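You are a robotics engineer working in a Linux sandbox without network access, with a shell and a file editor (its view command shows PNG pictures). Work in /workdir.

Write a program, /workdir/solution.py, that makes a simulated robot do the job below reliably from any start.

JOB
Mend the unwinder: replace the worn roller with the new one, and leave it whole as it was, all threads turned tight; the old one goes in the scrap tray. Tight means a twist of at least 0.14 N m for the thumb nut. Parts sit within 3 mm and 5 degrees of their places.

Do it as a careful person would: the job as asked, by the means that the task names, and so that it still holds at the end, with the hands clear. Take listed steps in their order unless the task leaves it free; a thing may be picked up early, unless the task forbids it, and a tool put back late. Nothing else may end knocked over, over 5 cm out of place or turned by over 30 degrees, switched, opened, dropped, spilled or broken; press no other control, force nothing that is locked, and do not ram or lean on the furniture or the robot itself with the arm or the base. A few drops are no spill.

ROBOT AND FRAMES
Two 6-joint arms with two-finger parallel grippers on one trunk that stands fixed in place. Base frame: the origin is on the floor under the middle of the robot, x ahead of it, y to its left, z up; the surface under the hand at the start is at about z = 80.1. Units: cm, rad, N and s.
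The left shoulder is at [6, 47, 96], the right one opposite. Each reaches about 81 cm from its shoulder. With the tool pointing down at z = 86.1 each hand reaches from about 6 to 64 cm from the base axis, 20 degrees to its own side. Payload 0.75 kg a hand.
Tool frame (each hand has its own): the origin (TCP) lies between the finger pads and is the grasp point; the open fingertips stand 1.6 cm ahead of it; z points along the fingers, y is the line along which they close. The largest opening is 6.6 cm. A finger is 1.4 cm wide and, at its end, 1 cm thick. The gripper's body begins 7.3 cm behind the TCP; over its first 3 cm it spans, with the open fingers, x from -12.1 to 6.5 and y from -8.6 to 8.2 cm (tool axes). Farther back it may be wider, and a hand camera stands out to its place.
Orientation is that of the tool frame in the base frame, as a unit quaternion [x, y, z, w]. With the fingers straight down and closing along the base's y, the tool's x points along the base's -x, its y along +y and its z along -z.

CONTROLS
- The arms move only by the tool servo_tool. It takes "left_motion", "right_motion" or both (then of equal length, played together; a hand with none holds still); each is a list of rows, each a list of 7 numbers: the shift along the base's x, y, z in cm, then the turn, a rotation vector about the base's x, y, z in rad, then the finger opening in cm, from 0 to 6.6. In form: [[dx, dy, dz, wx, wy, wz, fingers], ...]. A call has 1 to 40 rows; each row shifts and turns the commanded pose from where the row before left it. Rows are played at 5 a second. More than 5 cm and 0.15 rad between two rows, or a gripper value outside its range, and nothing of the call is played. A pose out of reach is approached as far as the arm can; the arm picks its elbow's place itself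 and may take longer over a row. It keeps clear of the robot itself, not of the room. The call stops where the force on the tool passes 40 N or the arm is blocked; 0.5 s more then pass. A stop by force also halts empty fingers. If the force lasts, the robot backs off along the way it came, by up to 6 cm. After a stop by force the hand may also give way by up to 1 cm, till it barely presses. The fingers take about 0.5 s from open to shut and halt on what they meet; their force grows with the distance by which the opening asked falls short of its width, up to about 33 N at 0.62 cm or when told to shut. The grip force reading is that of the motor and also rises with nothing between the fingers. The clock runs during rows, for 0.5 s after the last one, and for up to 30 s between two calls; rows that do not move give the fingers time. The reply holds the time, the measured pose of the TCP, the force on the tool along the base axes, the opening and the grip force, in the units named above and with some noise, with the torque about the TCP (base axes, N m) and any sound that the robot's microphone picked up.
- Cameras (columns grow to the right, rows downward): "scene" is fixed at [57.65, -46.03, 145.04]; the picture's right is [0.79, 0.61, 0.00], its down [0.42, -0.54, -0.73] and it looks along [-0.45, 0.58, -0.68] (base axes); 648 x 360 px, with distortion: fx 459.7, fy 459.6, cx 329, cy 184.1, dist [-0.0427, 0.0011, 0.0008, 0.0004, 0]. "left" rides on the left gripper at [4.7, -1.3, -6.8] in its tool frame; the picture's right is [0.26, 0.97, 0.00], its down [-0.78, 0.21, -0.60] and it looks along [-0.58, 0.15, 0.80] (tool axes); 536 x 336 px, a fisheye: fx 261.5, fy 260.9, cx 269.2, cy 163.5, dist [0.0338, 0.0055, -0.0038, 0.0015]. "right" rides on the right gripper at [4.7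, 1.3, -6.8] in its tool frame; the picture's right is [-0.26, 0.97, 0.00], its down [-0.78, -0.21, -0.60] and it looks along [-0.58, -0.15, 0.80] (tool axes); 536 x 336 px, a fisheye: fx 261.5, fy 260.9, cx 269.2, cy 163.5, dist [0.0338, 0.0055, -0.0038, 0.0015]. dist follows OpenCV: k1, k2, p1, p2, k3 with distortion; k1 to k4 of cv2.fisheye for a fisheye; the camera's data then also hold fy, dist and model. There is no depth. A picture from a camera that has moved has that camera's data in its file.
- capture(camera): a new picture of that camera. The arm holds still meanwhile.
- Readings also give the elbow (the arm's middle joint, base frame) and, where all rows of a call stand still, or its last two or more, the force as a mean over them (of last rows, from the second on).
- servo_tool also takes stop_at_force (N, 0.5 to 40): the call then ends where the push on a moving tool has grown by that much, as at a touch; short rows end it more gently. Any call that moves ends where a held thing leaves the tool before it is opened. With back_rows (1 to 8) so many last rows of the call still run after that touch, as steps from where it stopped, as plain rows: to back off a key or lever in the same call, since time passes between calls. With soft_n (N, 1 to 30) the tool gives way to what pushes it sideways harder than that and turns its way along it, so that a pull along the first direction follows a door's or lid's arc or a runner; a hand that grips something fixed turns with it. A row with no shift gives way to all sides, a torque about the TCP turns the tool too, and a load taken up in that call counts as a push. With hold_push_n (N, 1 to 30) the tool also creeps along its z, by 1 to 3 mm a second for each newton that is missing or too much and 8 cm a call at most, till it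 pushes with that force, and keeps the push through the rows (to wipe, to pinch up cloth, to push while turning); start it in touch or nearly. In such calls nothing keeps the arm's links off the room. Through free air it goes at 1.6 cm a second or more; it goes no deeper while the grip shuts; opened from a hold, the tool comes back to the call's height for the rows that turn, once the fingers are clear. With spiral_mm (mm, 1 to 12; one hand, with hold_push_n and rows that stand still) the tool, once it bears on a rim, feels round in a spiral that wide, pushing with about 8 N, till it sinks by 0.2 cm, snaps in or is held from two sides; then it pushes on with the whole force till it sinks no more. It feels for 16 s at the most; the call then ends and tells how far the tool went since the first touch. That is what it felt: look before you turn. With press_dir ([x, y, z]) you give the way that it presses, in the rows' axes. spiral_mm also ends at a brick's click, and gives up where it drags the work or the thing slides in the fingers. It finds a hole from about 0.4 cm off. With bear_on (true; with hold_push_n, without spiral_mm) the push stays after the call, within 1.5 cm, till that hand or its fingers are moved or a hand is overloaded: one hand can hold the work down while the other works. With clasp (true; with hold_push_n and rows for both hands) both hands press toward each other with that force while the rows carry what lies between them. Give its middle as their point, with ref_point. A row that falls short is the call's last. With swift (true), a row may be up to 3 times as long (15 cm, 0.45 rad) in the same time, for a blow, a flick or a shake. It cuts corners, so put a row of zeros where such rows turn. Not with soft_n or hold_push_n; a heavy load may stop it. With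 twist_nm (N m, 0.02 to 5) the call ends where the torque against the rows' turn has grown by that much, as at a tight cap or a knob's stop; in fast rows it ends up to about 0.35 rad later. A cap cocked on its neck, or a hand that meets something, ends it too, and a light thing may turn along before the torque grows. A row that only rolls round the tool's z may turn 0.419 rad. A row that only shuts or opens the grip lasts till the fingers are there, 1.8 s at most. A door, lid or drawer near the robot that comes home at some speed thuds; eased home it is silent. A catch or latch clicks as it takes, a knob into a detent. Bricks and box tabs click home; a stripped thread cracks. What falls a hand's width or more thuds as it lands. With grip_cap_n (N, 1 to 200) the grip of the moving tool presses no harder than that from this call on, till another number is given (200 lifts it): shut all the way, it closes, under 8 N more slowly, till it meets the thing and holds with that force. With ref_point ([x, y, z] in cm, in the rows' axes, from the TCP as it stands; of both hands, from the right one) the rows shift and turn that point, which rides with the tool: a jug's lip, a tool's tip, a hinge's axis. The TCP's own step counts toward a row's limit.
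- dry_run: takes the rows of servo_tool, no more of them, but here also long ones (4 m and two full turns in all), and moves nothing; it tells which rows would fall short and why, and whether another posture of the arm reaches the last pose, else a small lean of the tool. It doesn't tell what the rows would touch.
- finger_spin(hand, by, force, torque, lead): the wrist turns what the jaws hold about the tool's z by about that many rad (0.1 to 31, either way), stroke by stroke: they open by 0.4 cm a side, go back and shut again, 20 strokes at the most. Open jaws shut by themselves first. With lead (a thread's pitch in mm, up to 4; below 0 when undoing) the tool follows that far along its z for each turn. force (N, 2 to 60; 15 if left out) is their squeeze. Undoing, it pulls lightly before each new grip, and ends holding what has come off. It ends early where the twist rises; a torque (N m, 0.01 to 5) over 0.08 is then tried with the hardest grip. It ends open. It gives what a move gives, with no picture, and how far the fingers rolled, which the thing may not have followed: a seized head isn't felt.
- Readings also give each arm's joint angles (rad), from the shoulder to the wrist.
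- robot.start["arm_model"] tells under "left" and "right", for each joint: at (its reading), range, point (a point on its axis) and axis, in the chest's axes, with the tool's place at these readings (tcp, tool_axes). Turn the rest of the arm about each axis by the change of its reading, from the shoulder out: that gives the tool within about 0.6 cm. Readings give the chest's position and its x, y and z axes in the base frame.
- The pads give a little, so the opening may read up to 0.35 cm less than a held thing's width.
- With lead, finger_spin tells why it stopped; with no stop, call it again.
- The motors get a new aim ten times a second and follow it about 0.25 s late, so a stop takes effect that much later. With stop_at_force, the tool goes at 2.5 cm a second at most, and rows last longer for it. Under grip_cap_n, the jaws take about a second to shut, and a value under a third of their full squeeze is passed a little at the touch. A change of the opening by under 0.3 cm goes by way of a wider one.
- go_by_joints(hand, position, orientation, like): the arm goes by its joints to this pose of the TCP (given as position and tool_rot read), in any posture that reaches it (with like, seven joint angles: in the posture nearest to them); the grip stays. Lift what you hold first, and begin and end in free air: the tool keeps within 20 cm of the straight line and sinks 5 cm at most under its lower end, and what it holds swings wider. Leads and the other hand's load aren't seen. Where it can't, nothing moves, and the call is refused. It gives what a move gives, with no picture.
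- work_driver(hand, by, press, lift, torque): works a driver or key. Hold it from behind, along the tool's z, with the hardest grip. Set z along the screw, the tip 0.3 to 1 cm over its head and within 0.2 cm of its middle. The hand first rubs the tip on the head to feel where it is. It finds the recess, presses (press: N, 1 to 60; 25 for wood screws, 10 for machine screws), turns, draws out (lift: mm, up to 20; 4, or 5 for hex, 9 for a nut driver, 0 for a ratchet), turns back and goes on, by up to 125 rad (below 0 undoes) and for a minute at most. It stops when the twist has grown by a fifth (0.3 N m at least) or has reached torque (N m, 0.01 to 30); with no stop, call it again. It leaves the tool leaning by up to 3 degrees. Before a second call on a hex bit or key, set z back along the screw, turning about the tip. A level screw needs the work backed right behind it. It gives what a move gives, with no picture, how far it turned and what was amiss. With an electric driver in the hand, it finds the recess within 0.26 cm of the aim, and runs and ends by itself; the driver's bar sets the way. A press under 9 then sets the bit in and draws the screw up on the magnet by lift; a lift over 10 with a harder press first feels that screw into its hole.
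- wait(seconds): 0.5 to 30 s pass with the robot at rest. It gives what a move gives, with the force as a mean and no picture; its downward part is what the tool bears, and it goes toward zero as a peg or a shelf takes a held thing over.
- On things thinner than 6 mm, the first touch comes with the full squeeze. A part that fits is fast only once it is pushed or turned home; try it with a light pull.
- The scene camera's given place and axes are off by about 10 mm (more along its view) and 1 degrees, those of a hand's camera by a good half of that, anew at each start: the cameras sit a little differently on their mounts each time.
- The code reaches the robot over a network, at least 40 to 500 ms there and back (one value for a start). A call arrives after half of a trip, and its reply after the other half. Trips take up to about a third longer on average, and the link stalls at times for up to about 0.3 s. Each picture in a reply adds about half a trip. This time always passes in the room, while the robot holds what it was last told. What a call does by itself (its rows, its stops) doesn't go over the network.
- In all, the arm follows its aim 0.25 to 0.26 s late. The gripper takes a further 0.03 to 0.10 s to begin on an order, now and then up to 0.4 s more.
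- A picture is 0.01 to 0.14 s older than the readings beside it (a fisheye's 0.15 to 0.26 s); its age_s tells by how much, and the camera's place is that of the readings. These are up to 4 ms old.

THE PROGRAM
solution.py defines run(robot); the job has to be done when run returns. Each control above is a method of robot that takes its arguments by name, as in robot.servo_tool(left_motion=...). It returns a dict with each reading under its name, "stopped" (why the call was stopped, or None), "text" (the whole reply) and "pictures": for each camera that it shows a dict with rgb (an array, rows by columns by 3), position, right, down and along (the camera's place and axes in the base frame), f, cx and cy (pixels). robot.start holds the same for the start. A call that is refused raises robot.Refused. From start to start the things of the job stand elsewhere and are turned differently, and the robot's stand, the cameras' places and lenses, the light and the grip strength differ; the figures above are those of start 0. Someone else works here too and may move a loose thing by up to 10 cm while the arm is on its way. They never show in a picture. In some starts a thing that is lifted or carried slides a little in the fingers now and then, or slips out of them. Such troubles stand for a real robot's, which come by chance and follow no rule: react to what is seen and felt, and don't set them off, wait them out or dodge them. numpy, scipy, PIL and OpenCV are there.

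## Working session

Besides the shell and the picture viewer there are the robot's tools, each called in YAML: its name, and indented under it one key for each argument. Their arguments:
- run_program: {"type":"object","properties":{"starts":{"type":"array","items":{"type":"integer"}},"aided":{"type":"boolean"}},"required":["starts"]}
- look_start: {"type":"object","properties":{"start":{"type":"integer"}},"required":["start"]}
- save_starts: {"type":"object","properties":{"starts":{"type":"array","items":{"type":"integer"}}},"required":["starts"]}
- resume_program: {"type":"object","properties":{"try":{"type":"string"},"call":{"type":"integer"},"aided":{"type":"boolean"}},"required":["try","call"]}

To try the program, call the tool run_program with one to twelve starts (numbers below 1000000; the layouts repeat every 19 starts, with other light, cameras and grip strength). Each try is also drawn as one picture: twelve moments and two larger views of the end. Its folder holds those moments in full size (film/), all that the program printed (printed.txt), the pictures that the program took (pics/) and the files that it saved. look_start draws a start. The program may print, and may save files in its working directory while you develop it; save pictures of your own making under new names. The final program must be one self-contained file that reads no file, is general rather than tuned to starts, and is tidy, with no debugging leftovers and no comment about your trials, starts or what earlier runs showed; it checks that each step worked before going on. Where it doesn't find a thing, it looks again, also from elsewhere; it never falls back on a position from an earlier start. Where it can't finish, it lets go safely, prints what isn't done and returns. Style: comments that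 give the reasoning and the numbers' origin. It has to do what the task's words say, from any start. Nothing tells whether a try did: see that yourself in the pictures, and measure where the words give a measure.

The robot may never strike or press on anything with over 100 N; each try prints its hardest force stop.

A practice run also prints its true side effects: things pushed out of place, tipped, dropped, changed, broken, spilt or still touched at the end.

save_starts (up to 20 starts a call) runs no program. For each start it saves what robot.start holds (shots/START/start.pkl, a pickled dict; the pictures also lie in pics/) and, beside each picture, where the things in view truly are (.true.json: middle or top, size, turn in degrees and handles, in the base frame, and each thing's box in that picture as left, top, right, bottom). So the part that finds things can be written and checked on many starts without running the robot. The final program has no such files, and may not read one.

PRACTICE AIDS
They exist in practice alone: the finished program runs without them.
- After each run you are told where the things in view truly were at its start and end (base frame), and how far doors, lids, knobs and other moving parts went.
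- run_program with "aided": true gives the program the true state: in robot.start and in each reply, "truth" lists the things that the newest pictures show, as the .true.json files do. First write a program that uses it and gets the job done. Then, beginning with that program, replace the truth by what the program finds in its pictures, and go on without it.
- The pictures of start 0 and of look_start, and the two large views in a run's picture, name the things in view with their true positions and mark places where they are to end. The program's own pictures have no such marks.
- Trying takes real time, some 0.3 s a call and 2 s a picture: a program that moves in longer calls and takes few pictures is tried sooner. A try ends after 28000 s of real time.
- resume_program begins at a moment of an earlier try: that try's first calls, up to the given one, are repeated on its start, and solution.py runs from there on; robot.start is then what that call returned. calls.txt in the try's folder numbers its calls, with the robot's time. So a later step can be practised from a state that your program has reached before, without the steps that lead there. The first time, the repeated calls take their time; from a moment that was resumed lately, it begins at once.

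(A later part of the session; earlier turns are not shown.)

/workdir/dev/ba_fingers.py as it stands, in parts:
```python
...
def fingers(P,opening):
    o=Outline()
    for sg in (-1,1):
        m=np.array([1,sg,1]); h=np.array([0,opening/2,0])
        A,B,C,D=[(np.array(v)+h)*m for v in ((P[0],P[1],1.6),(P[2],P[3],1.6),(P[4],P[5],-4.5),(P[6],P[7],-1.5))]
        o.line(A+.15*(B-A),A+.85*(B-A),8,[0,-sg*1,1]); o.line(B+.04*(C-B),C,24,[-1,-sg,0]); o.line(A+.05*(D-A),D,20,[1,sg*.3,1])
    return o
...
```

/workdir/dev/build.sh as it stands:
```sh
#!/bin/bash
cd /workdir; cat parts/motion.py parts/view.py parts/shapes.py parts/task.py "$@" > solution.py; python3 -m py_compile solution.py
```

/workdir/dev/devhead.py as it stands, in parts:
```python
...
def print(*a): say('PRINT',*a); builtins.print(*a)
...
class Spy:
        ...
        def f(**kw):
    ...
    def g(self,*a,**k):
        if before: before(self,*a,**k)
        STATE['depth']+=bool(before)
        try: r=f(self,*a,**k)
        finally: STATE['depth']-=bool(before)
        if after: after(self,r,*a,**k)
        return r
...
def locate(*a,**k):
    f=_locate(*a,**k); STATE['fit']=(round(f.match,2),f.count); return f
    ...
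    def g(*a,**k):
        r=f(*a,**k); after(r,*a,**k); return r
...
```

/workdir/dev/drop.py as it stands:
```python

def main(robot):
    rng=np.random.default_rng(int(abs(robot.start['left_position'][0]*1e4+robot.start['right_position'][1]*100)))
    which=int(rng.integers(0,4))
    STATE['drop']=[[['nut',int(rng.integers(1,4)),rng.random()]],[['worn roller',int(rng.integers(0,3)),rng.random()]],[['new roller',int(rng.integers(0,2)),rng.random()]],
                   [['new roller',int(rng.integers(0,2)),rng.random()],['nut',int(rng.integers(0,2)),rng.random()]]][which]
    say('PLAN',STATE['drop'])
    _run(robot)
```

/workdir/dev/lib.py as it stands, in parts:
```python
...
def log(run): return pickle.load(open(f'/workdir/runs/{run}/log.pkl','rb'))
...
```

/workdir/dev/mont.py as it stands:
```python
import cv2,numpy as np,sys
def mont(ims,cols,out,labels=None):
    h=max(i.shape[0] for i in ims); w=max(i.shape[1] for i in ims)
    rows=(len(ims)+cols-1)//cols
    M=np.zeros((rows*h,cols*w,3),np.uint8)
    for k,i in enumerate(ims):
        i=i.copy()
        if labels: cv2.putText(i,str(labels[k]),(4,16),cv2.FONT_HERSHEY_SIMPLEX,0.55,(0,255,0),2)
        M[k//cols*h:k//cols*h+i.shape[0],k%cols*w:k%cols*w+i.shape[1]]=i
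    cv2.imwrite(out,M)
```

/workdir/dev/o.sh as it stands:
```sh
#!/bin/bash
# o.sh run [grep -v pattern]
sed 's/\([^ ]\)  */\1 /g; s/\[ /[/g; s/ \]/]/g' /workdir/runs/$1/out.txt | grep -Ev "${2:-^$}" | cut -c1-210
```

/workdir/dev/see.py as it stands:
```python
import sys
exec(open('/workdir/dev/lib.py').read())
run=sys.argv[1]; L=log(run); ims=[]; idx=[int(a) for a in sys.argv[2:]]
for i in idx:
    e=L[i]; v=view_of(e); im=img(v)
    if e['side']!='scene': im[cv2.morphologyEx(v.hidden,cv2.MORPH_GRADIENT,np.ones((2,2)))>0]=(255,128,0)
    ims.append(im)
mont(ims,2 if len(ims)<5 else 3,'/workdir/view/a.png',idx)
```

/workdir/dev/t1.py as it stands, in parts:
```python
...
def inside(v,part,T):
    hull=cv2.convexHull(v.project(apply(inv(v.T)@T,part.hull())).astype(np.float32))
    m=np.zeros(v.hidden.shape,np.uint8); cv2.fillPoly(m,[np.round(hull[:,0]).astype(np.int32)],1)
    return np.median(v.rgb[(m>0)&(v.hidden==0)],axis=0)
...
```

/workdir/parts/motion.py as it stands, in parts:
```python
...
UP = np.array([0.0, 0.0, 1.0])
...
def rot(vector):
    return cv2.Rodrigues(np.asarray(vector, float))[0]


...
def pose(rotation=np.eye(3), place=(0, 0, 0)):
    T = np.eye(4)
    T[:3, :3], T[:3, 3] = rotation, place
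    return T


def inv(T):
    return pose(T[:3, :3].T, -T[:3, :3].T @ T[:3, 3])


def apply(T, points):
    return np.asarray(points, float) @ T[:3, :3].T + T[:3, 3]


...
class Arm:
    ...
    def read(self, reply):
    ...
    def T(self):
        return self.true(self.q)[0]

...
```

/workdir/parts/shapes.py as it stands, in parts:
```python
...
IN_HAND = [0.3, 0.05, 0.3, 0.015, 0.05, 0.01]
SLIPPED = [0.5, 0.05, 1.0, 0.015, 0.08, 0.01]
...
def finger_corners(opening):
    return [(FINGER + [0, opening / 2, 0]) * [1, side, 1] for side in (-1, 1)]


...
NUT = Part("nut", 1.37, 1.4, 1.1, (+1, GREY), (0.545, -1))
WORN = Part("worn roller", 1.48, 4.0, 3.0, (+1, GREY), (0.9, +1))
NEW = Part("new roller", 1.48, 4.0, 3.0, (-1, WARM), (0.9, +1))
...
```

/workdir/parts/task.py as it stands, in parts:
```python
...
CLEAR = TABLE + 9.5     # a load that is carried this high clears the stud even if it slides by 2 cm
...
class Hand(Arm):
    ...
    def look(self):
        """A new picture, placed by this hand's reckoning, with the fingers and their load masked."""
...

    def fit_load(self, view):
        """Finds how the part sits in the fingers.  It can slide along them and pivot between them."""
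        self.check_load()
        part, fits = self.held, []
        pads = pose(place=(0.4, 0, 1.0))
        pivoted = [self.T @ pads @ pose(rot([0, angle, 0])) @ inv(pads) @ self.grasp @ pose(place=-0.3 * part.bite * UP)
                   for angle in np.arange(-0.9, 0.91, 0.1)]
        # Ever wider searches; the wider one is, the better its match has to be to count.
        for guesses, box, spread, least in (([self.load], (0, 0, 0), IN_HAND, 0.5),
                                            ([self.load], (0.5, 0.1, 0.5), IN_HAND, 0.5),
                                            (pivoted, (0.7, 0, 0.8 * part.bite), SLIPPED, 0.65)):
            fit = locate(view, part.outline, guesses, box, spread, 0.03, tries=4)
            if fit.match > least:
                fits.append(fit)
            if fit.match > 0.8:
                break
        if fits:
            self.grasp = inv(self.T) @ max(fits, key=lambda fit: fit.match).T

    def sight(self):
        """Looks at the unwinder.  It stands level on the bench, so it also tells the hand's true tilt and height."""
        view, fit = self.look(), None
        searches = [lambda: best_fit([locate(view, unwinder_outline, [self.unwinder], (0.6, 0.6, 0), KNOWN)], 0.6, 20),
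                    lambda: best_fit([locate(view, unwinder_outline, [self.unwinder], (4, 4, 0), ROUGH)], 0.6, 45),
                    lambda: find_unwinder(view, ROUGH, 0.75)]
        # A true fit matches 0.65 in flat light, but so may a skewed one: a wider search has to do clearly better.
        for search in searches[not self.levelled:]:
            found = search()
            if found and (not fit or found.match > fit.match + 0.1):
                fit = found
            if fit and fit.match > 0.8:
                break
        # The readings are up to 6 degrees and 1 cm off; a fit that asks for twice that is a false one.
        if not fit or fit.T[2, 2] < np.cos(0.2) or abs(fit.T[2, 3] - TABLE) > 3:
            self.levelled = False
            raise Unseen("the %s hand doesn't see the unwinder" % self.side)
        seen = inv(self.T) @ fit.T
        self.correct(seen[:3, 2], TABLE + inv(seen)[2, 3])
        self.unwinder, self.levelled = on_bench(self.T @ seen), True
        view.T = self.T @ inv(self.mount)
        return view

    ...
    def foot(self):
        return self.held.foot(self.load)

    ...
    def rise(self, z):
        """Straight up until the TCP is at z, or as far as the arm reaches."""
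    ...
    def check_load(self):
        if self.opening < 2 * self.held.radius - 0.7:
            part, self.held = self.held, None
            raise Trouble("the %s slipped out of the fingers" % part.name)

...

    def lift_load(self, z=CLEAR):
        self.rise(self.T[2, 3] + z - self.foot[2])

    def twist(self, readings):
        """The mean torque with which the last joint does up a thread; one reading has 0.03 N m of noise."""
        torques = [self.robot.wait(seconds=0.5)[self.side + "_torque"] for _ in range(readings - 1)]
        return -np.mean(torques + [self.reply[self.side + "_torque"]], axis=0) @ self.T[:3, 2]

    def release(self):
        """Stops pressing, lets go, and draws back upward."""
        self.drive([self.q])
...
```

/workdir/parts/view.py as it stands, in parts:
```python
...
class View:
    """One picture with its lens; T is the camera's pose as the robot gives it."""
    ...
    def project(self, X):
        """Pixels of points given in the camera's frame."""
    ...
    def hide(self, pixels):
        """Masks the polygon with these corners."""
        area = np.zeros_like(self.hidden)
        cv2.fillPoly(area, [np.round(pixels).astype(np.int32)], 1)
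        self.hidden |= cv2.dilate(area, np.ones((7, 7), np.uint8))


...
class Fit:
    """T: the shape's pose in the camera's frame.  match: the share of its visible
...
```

View /workdir/view/a.png

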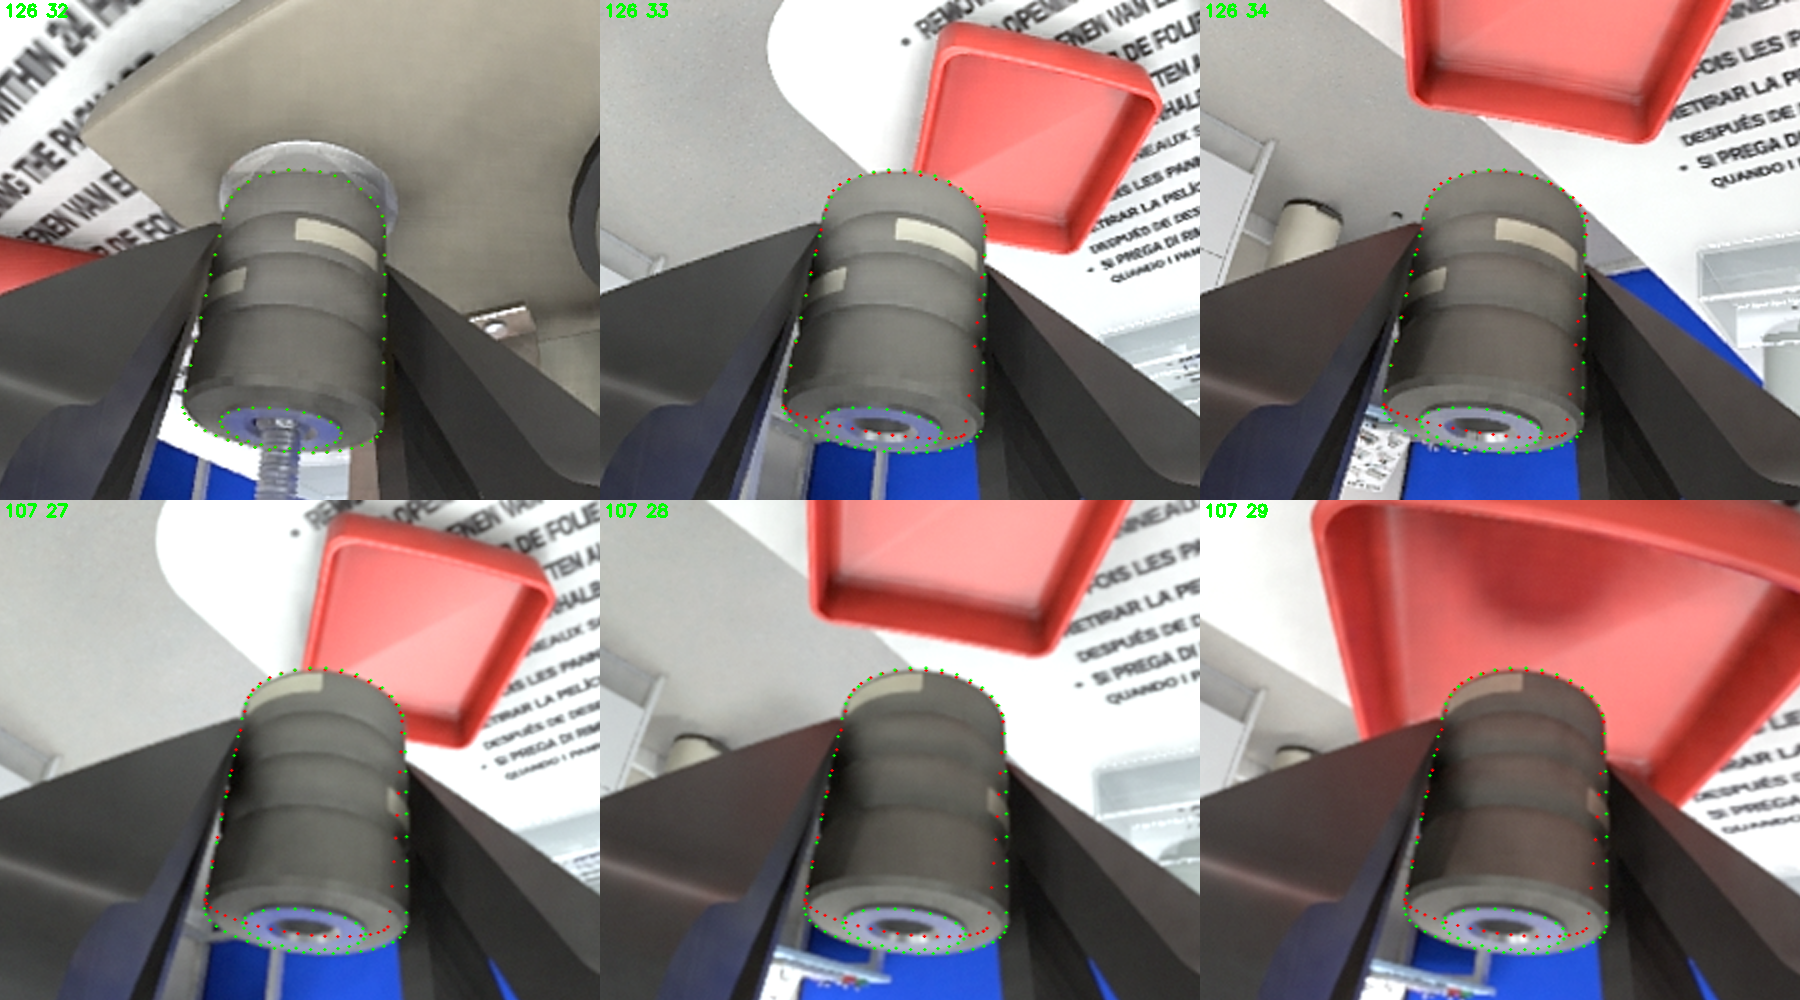

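```bash
cd /workdir && export OMP_NUM_THREADS=1 && cat > dev/t22.py <<'E'
exec(open('/workdir/dev/lib.py').read())
P={p.name:p for p in (NUT,WORN,NEW)}
def cands(v,part,T,grasp):
    load=T@grasp; pads=pose(place=(0.4,0,1.0))
    piv=[T@pads@pose(rot([0,a,0]))@inv(pads)@grasp@pose(place=-0.3*part.bite*UP) for a in np.arange(-0.9,0.91,0.1)]
    slid=[load@pose(place=-0.4*part.bite*UP)]
    return [locate(v,part.outline,g,b,s,0.03,tries=4) for g,b,s in (([load],(0,0,0),IN_HAND),(slid,(0.3,0.1,0.5*part.bite),IN_HAND),(piv,(0.7,0,0.8*part.bite),SLIPPED))]
def lean(g): return np.arctan2(-g[0,2],-g[2,2])
for d in sorted(glob.glob('runs/02[34]_*')):
    L=log(d.split('/')[-1]); g=None
    for i,e in enumerate(L):
        if e['side']=='scene': continue
        if not e['held']: g=None; continue
        if g is None: g=e['grasp']; continue
        v=View(e['pic']); v.T=e['T']@inv(e['mount']); h=Hand.__new__(Hand)
        share=np.linspace(0,1,12)[:,None]
        for near,far,inner,outer in finger_corners(e['opening']):
            outside=v.project(apply(e['mount'],near+1.9*share*(outer-near))); inside=v.project(apply(e['mount'],far+1.3*share*(inner-far))); beyond=outside[-1]+30*(outside[-1]-outside[-3])
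            v.hide(np.r_[outside,[beyond,[beyond[0],900],[inside[-1,0],900]],inside[::-1]])
        F=cands(v,P[e['held']],e['T'],g); G=[inv(e['T'])@f.T for f in F]
        dev=[np.linalg.norm((x-g)[:3,3]) for x in G]
        if F[0].match<0.8 or dev[0]>0.3:
            print(d[5:],i,e['held'],*[f'| {f.match:.2f}x{f.count}={f.match*f.count:.0f} dz{(x-g)[2,3]:.2f} dx{(x-g)[0,3]:.2f} dl{lean(x)-lean(g):.2f}' for f,x in zip(F,G)],flush=True)
        k=0
        for j in (1,2):
            if F[j].match*F[j].count>1.15*F[k].match*F[k].count: k=j
        if F[k].match>0.5: g=G[k]
E
time python3 dev/t22.py
```

```text
023_start103 27 worn roller | 0.95x57=54 dz0.40 dx-0.03 dl-0.03 | 0.93x57=53 dz0.45 dx-0.06 dl-0.03 | 0.95x57=54 dz0.42 dx-0.04 dl-0.03
023_start104 30 worn roller | 0.80x54=43 dz0.00 dx-0.00 dl0.00 | 0.85x55=47 dz0.16 dx-0.11 dl0.02 | 0.87x55=48 dz0.14 dx-0.09 dl0.01
023_start105 29 worn roller | 0.79x53=42 dz-0.11 dx0.06 dl-0.01 | 0.50x56=28 dz0.63 dx-0.57 dl-0.03 | 0.79x53=42 dz-0.12 dx0.06 dl-0.01
023_start107 27 worn roller | 0.69x59=41 dz0.04 dx-0.03 dl-0.00 | 0.69x59=41 dz0.07 dx-0.05 dl0.00 | 0.74x39=29 dz0.59 dx-0.45 dl0.13
023_start107 28 worn roller | 0.69x59=41 dz0.01 dx-0.01 dl0.00 | 0.34x61=21 dz0.68 dx-0.18 dl-0.04 | 0.72x40=29 dz0.68 dx-0.54 dl0.18
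023_start107 29 worn roller | 0.68x59=40 dz-0.00 dx-0.00 dl-0.00 | 0.36x61=22 dz0.65 dx-0.17 dl-0.03 | 0.66x41=27 dz0.67 dx-0.54 dl0.19
023_start110 27 worn roller | 0.76x55=42 dz0.03 dx-0.02 dl-0.00 | 0.68x56=38 dz0.23 dx-0.17 dl0.02 | 0.89x56=50 dz0.11 dx-0.07 dl0.02
023_start94 29 worn roller | 0.77x39=30 dz0.22 dx-0.05 dl-0.00 | 0.72x40=29 dz0.23 dx-0.03 dl-0.02 | 0.71x41=29 dz0.20 dx-0.17 dl0.07
023_start94 30 worn roller | 0.72x40=29 dz-0.00 dx-0.04 dl0.02 | 0.65x40=26 dz0.46 dx-0.10 dl-0.02 | 0.71x42=30 dz0.26 dx-0.26 dl0.15
023_start94 31 worn roller | 0.72x40=29 dz-0.01 dx-0.01 dl0.01 | 0.68x40=27 dz0.45 dx-0.08 dl-0.02 | 0.86x37=32 dz0.44 dx-0.25 dl0.13
024_start120 51 nut | 0.98x49=48 dz0.32 dx0.04 dl-0.02 | 0.98x49=48 dz0.36 dx0.02 dl-0.02 | 0.98x49=48 dz0.35 dx0.03 dl-0.03
024_start122 42 new roller | 0.44x55=24 dz0.46 dx0.26 dl-0.01 | 1.00x56=56 dz1.07 dx0.02 dl0.01 | 1.00x56=56 dz1.07 dx0.02 dl0.01
024_start126 33 worn roller | 0.70x60=42 dz0.05 dx-0.04 dl0.01 | 0.72x60=43 dz0.08 dx-0.06 dl0.01 | 0.72x40=29 dz0.51 dx-0.55 dl0.21
024_start126 34 worn roller | 0.72x60=43 dz-0.01 dx0.01 dl0.00 | 0.26x61=16 dz0.69 dx-0.02 dl-0.03 | 0.52x42=22 dz0.97 dx-0.79 dl0.36
024_start126 35 worn roller | 0.68x60=41 dz-0.01 dx0.00 dl-0.01 | 0.35x62=22 dz0.61 dx-0.16 dl-0.03 | 0.72x39=28 dz0.55 dx-0.45 dl0.15
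024_start127 38 new roller | 0.75x53=40 dz0.48 dx0.12 dl-0.01 | 0.93x54=50 dz0.73 dx-0.02 dl0.00 | 1.00x54=54 dz0.71 dx-0.01 dl0.00
024_start129 41 new roller | 0.38x52=20 dz0.32 dx0.22 dl0.01 | 0.98x56=55 dz1.10 dx0.04 dl0.00 | 0.98x56=55 dz1.10 dx0.04 dl0.01
024_start131 28 worn roller | 0.76x54=41 dz0.01 dx-0.01 dl-0.00 | 0.75x55=41 dz0.13 dx-0.11 dl0.01 | 0.76x54=41 dz0.01 dx-0.02 dl-0.00
024_start131 38 new roller | 0.11x53=6 dz0.05 dx0.05 dl-0.00 | 0.87x60=52 dz1.51 dx0.11 dl0.00 | 0.88x60=53 dz1.51 dx0.11 dl0.00
real	2m9.777s
user	1m53.761s
sys	0m1.368s
```

```bash
cd /workdir && export OMP_NUM_THREADS=1 && python3 - <<'E'
p='parts/task.py'; s=open(p).read()
old=s[s.index('    def fit_load(self, view):'):s.index('    def sight(self):')]
new='''    def fit_load(self, view):
        """Finds how the part sits in the fingers.  It can slide along them and pivot between them."""
        self.check_load()
        part, pads = self.held, pose(place=(0.4, 0, 1.0))
        slid = self.grasp @ pose(place=-0.4 * part.bite * UP)
        pivoted = [self.T @ pads @ pose(rot([0, angle, 0])) @ inv(pads) @ slid for angle in np.arange(-0.9, 0.91, 0.1)]
        best = Fit(self.load, 0.0, 0)
        # Ever wider searches; a wider one has to put clearly more points on edges to count.
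        for guesses, box, spread, least in (([self.load], (0, 0, 0), IN_HAND, 0.5),
                                            ([self.T @ slid], (0.3, 0.1, 0.6 * part.bite), IN_HAND, 0.5),
                                            (pivoted, (0.7, 0, 0.8 * part.bite), SLIPPED, 0.65)):
            fit = locate(view, part.outline, guesses, box, spread, 0.03, tries=4)
            if fit.match > least and fit.match * fit.count > 1.15 * best.match * best.count:
                best = fit
            if best.match > 0.8:
                break
        self.grasp = inv(self.T) @ best.T

'''
s=s.replace(old,new)
old=s[s.index('    def lift_load(self, z=CLEAR):'):s.index('    def twist(self')]
new='''    def lift_load(self, z=CLEAR):
        """Lifts the load's foot to z, and further by as much as a look shows it to have slid."""
        for _ in range(3):
            self.rise(self.T[2, 3] + z - self.foot[2])
            reckoned = self.foot[2]
            self.look()
            if self.foot[2] > reckoned - 0.3:
                break

'''
s=s.replace(old,new); open(p,'w').write(s)
E
python3 dev/see.py 024_start124 52 53 54 56 58 60
```

```text
(no output)
```

View /workdir/view/a.png

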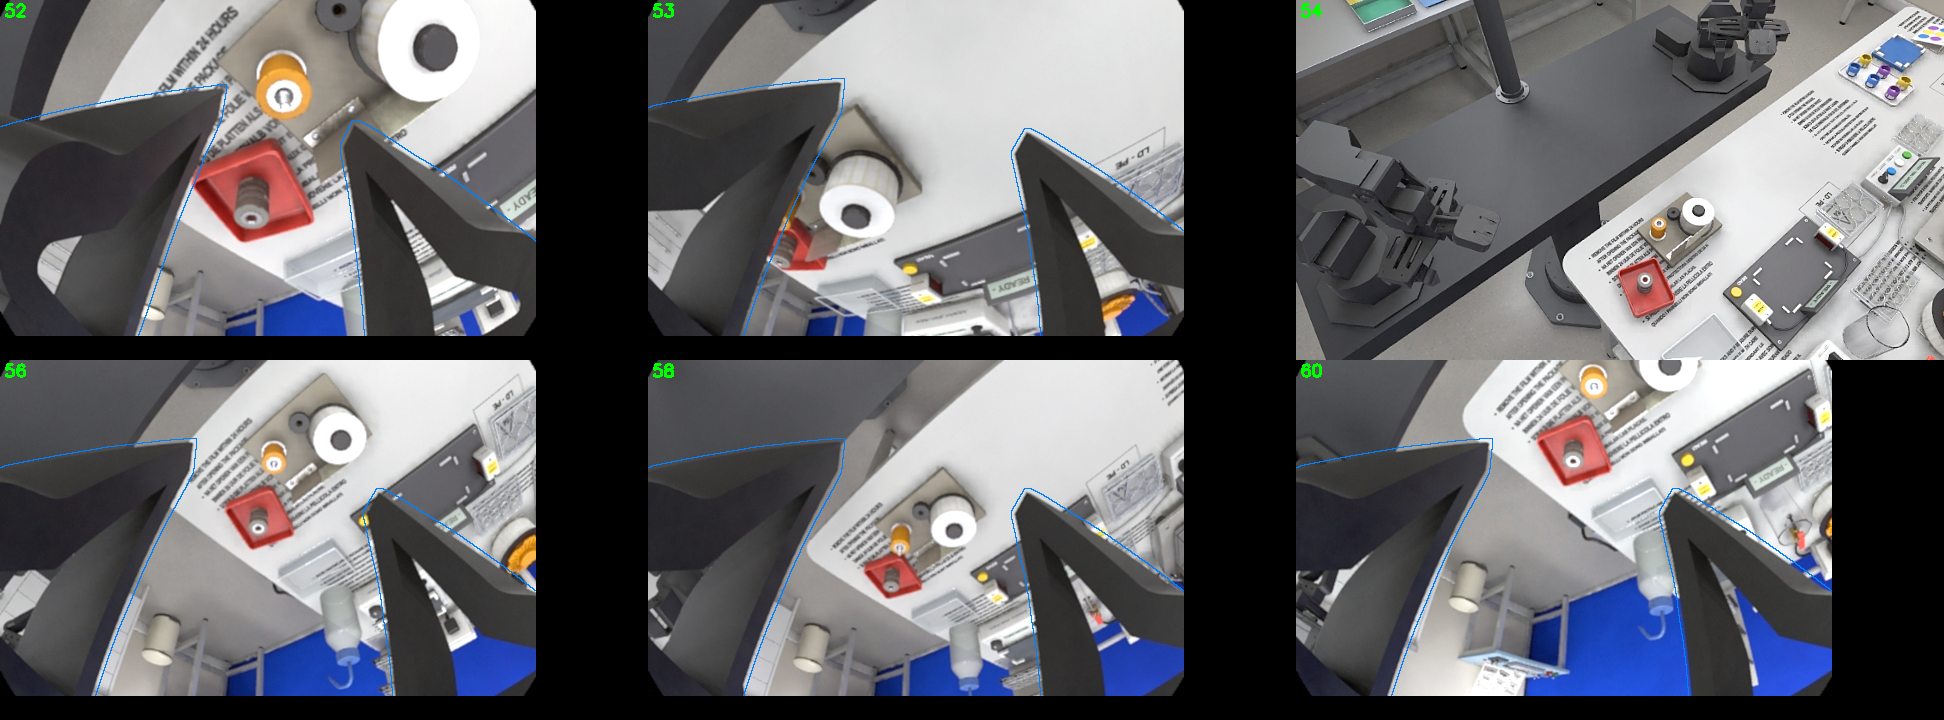

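```bash
cd /workdir
for d in runs/02[34]_*; do echo -n "${d##*start}: "; dev/o.sh ${d##*/} | sed -n '/> tighten/,/> inspect/p' | grep twist | awk '{printf "%s@%s ", $2,$4}'; echo; done; dev/build.sh dev/devhead.py
```

```text
100: 0.032@0.23 0.045@0.22 0.514@-0.29 
101: 0.046@0.2 0.048@0.21 0.299@-0.28 0.446@0.07 
102: 0.045@0.22 0.296@-1.48 0.401@-1.36 
103: 0.031@0.2 0.03@0.19 0.456@-0.17 
104: -0.012@0.2 -0.0@0.19 0.413@-1.01 
105: 0.026@0.2 0.025@0.2 0.315@-1.35 
106: 0.028@0.24 0.048@0.24 0.314@-0.15 0.522@-0.05 
107: 0.052@0.2 0.31@-0.27 0.534@-0.16 
110: 0.003@0.21 0.233@-1.48 0.389@-1.37 
111: 0.027@0.2 0.464@-1.49 
90: -0.015@0.24 0.059@0.23 0.217@-0.39 0.238@-0.15 0.434@0.07 
94: 0.027@0.18 0.034@0.18 0.465@-0.17 
120: 0.04@0.2 0.03@0.2 0.268@-1.12 0.438@-1.01 
121: 0.048@0.23 0.368@-1.61 
122: 0.028@0.2 0.02@0.19 0.442@-1.25 
123: 0.049@0.2 0.027@0.19 0.306@-0.03 
124: 
125: 0.051@0.25 0.054@0.25 0.369@-0.65 
126: 0.047@0.2 0.056@0.22 0.524@-0.17 
127: 0.001@0.16 0.041@0.17 0.268@-0.28 0.454@-0.05 
128: 0.0@0.24 0.208@-1.6 0.254@-1.48 0.452@-1.37 
129: 
130: 0.024@0.2 0.023@0.19 0.416@-0.18 
131: 0.033@0.18 0.048@0.18 0.278@-0.99 0.266@-0.88 0.454@-0.65 
```

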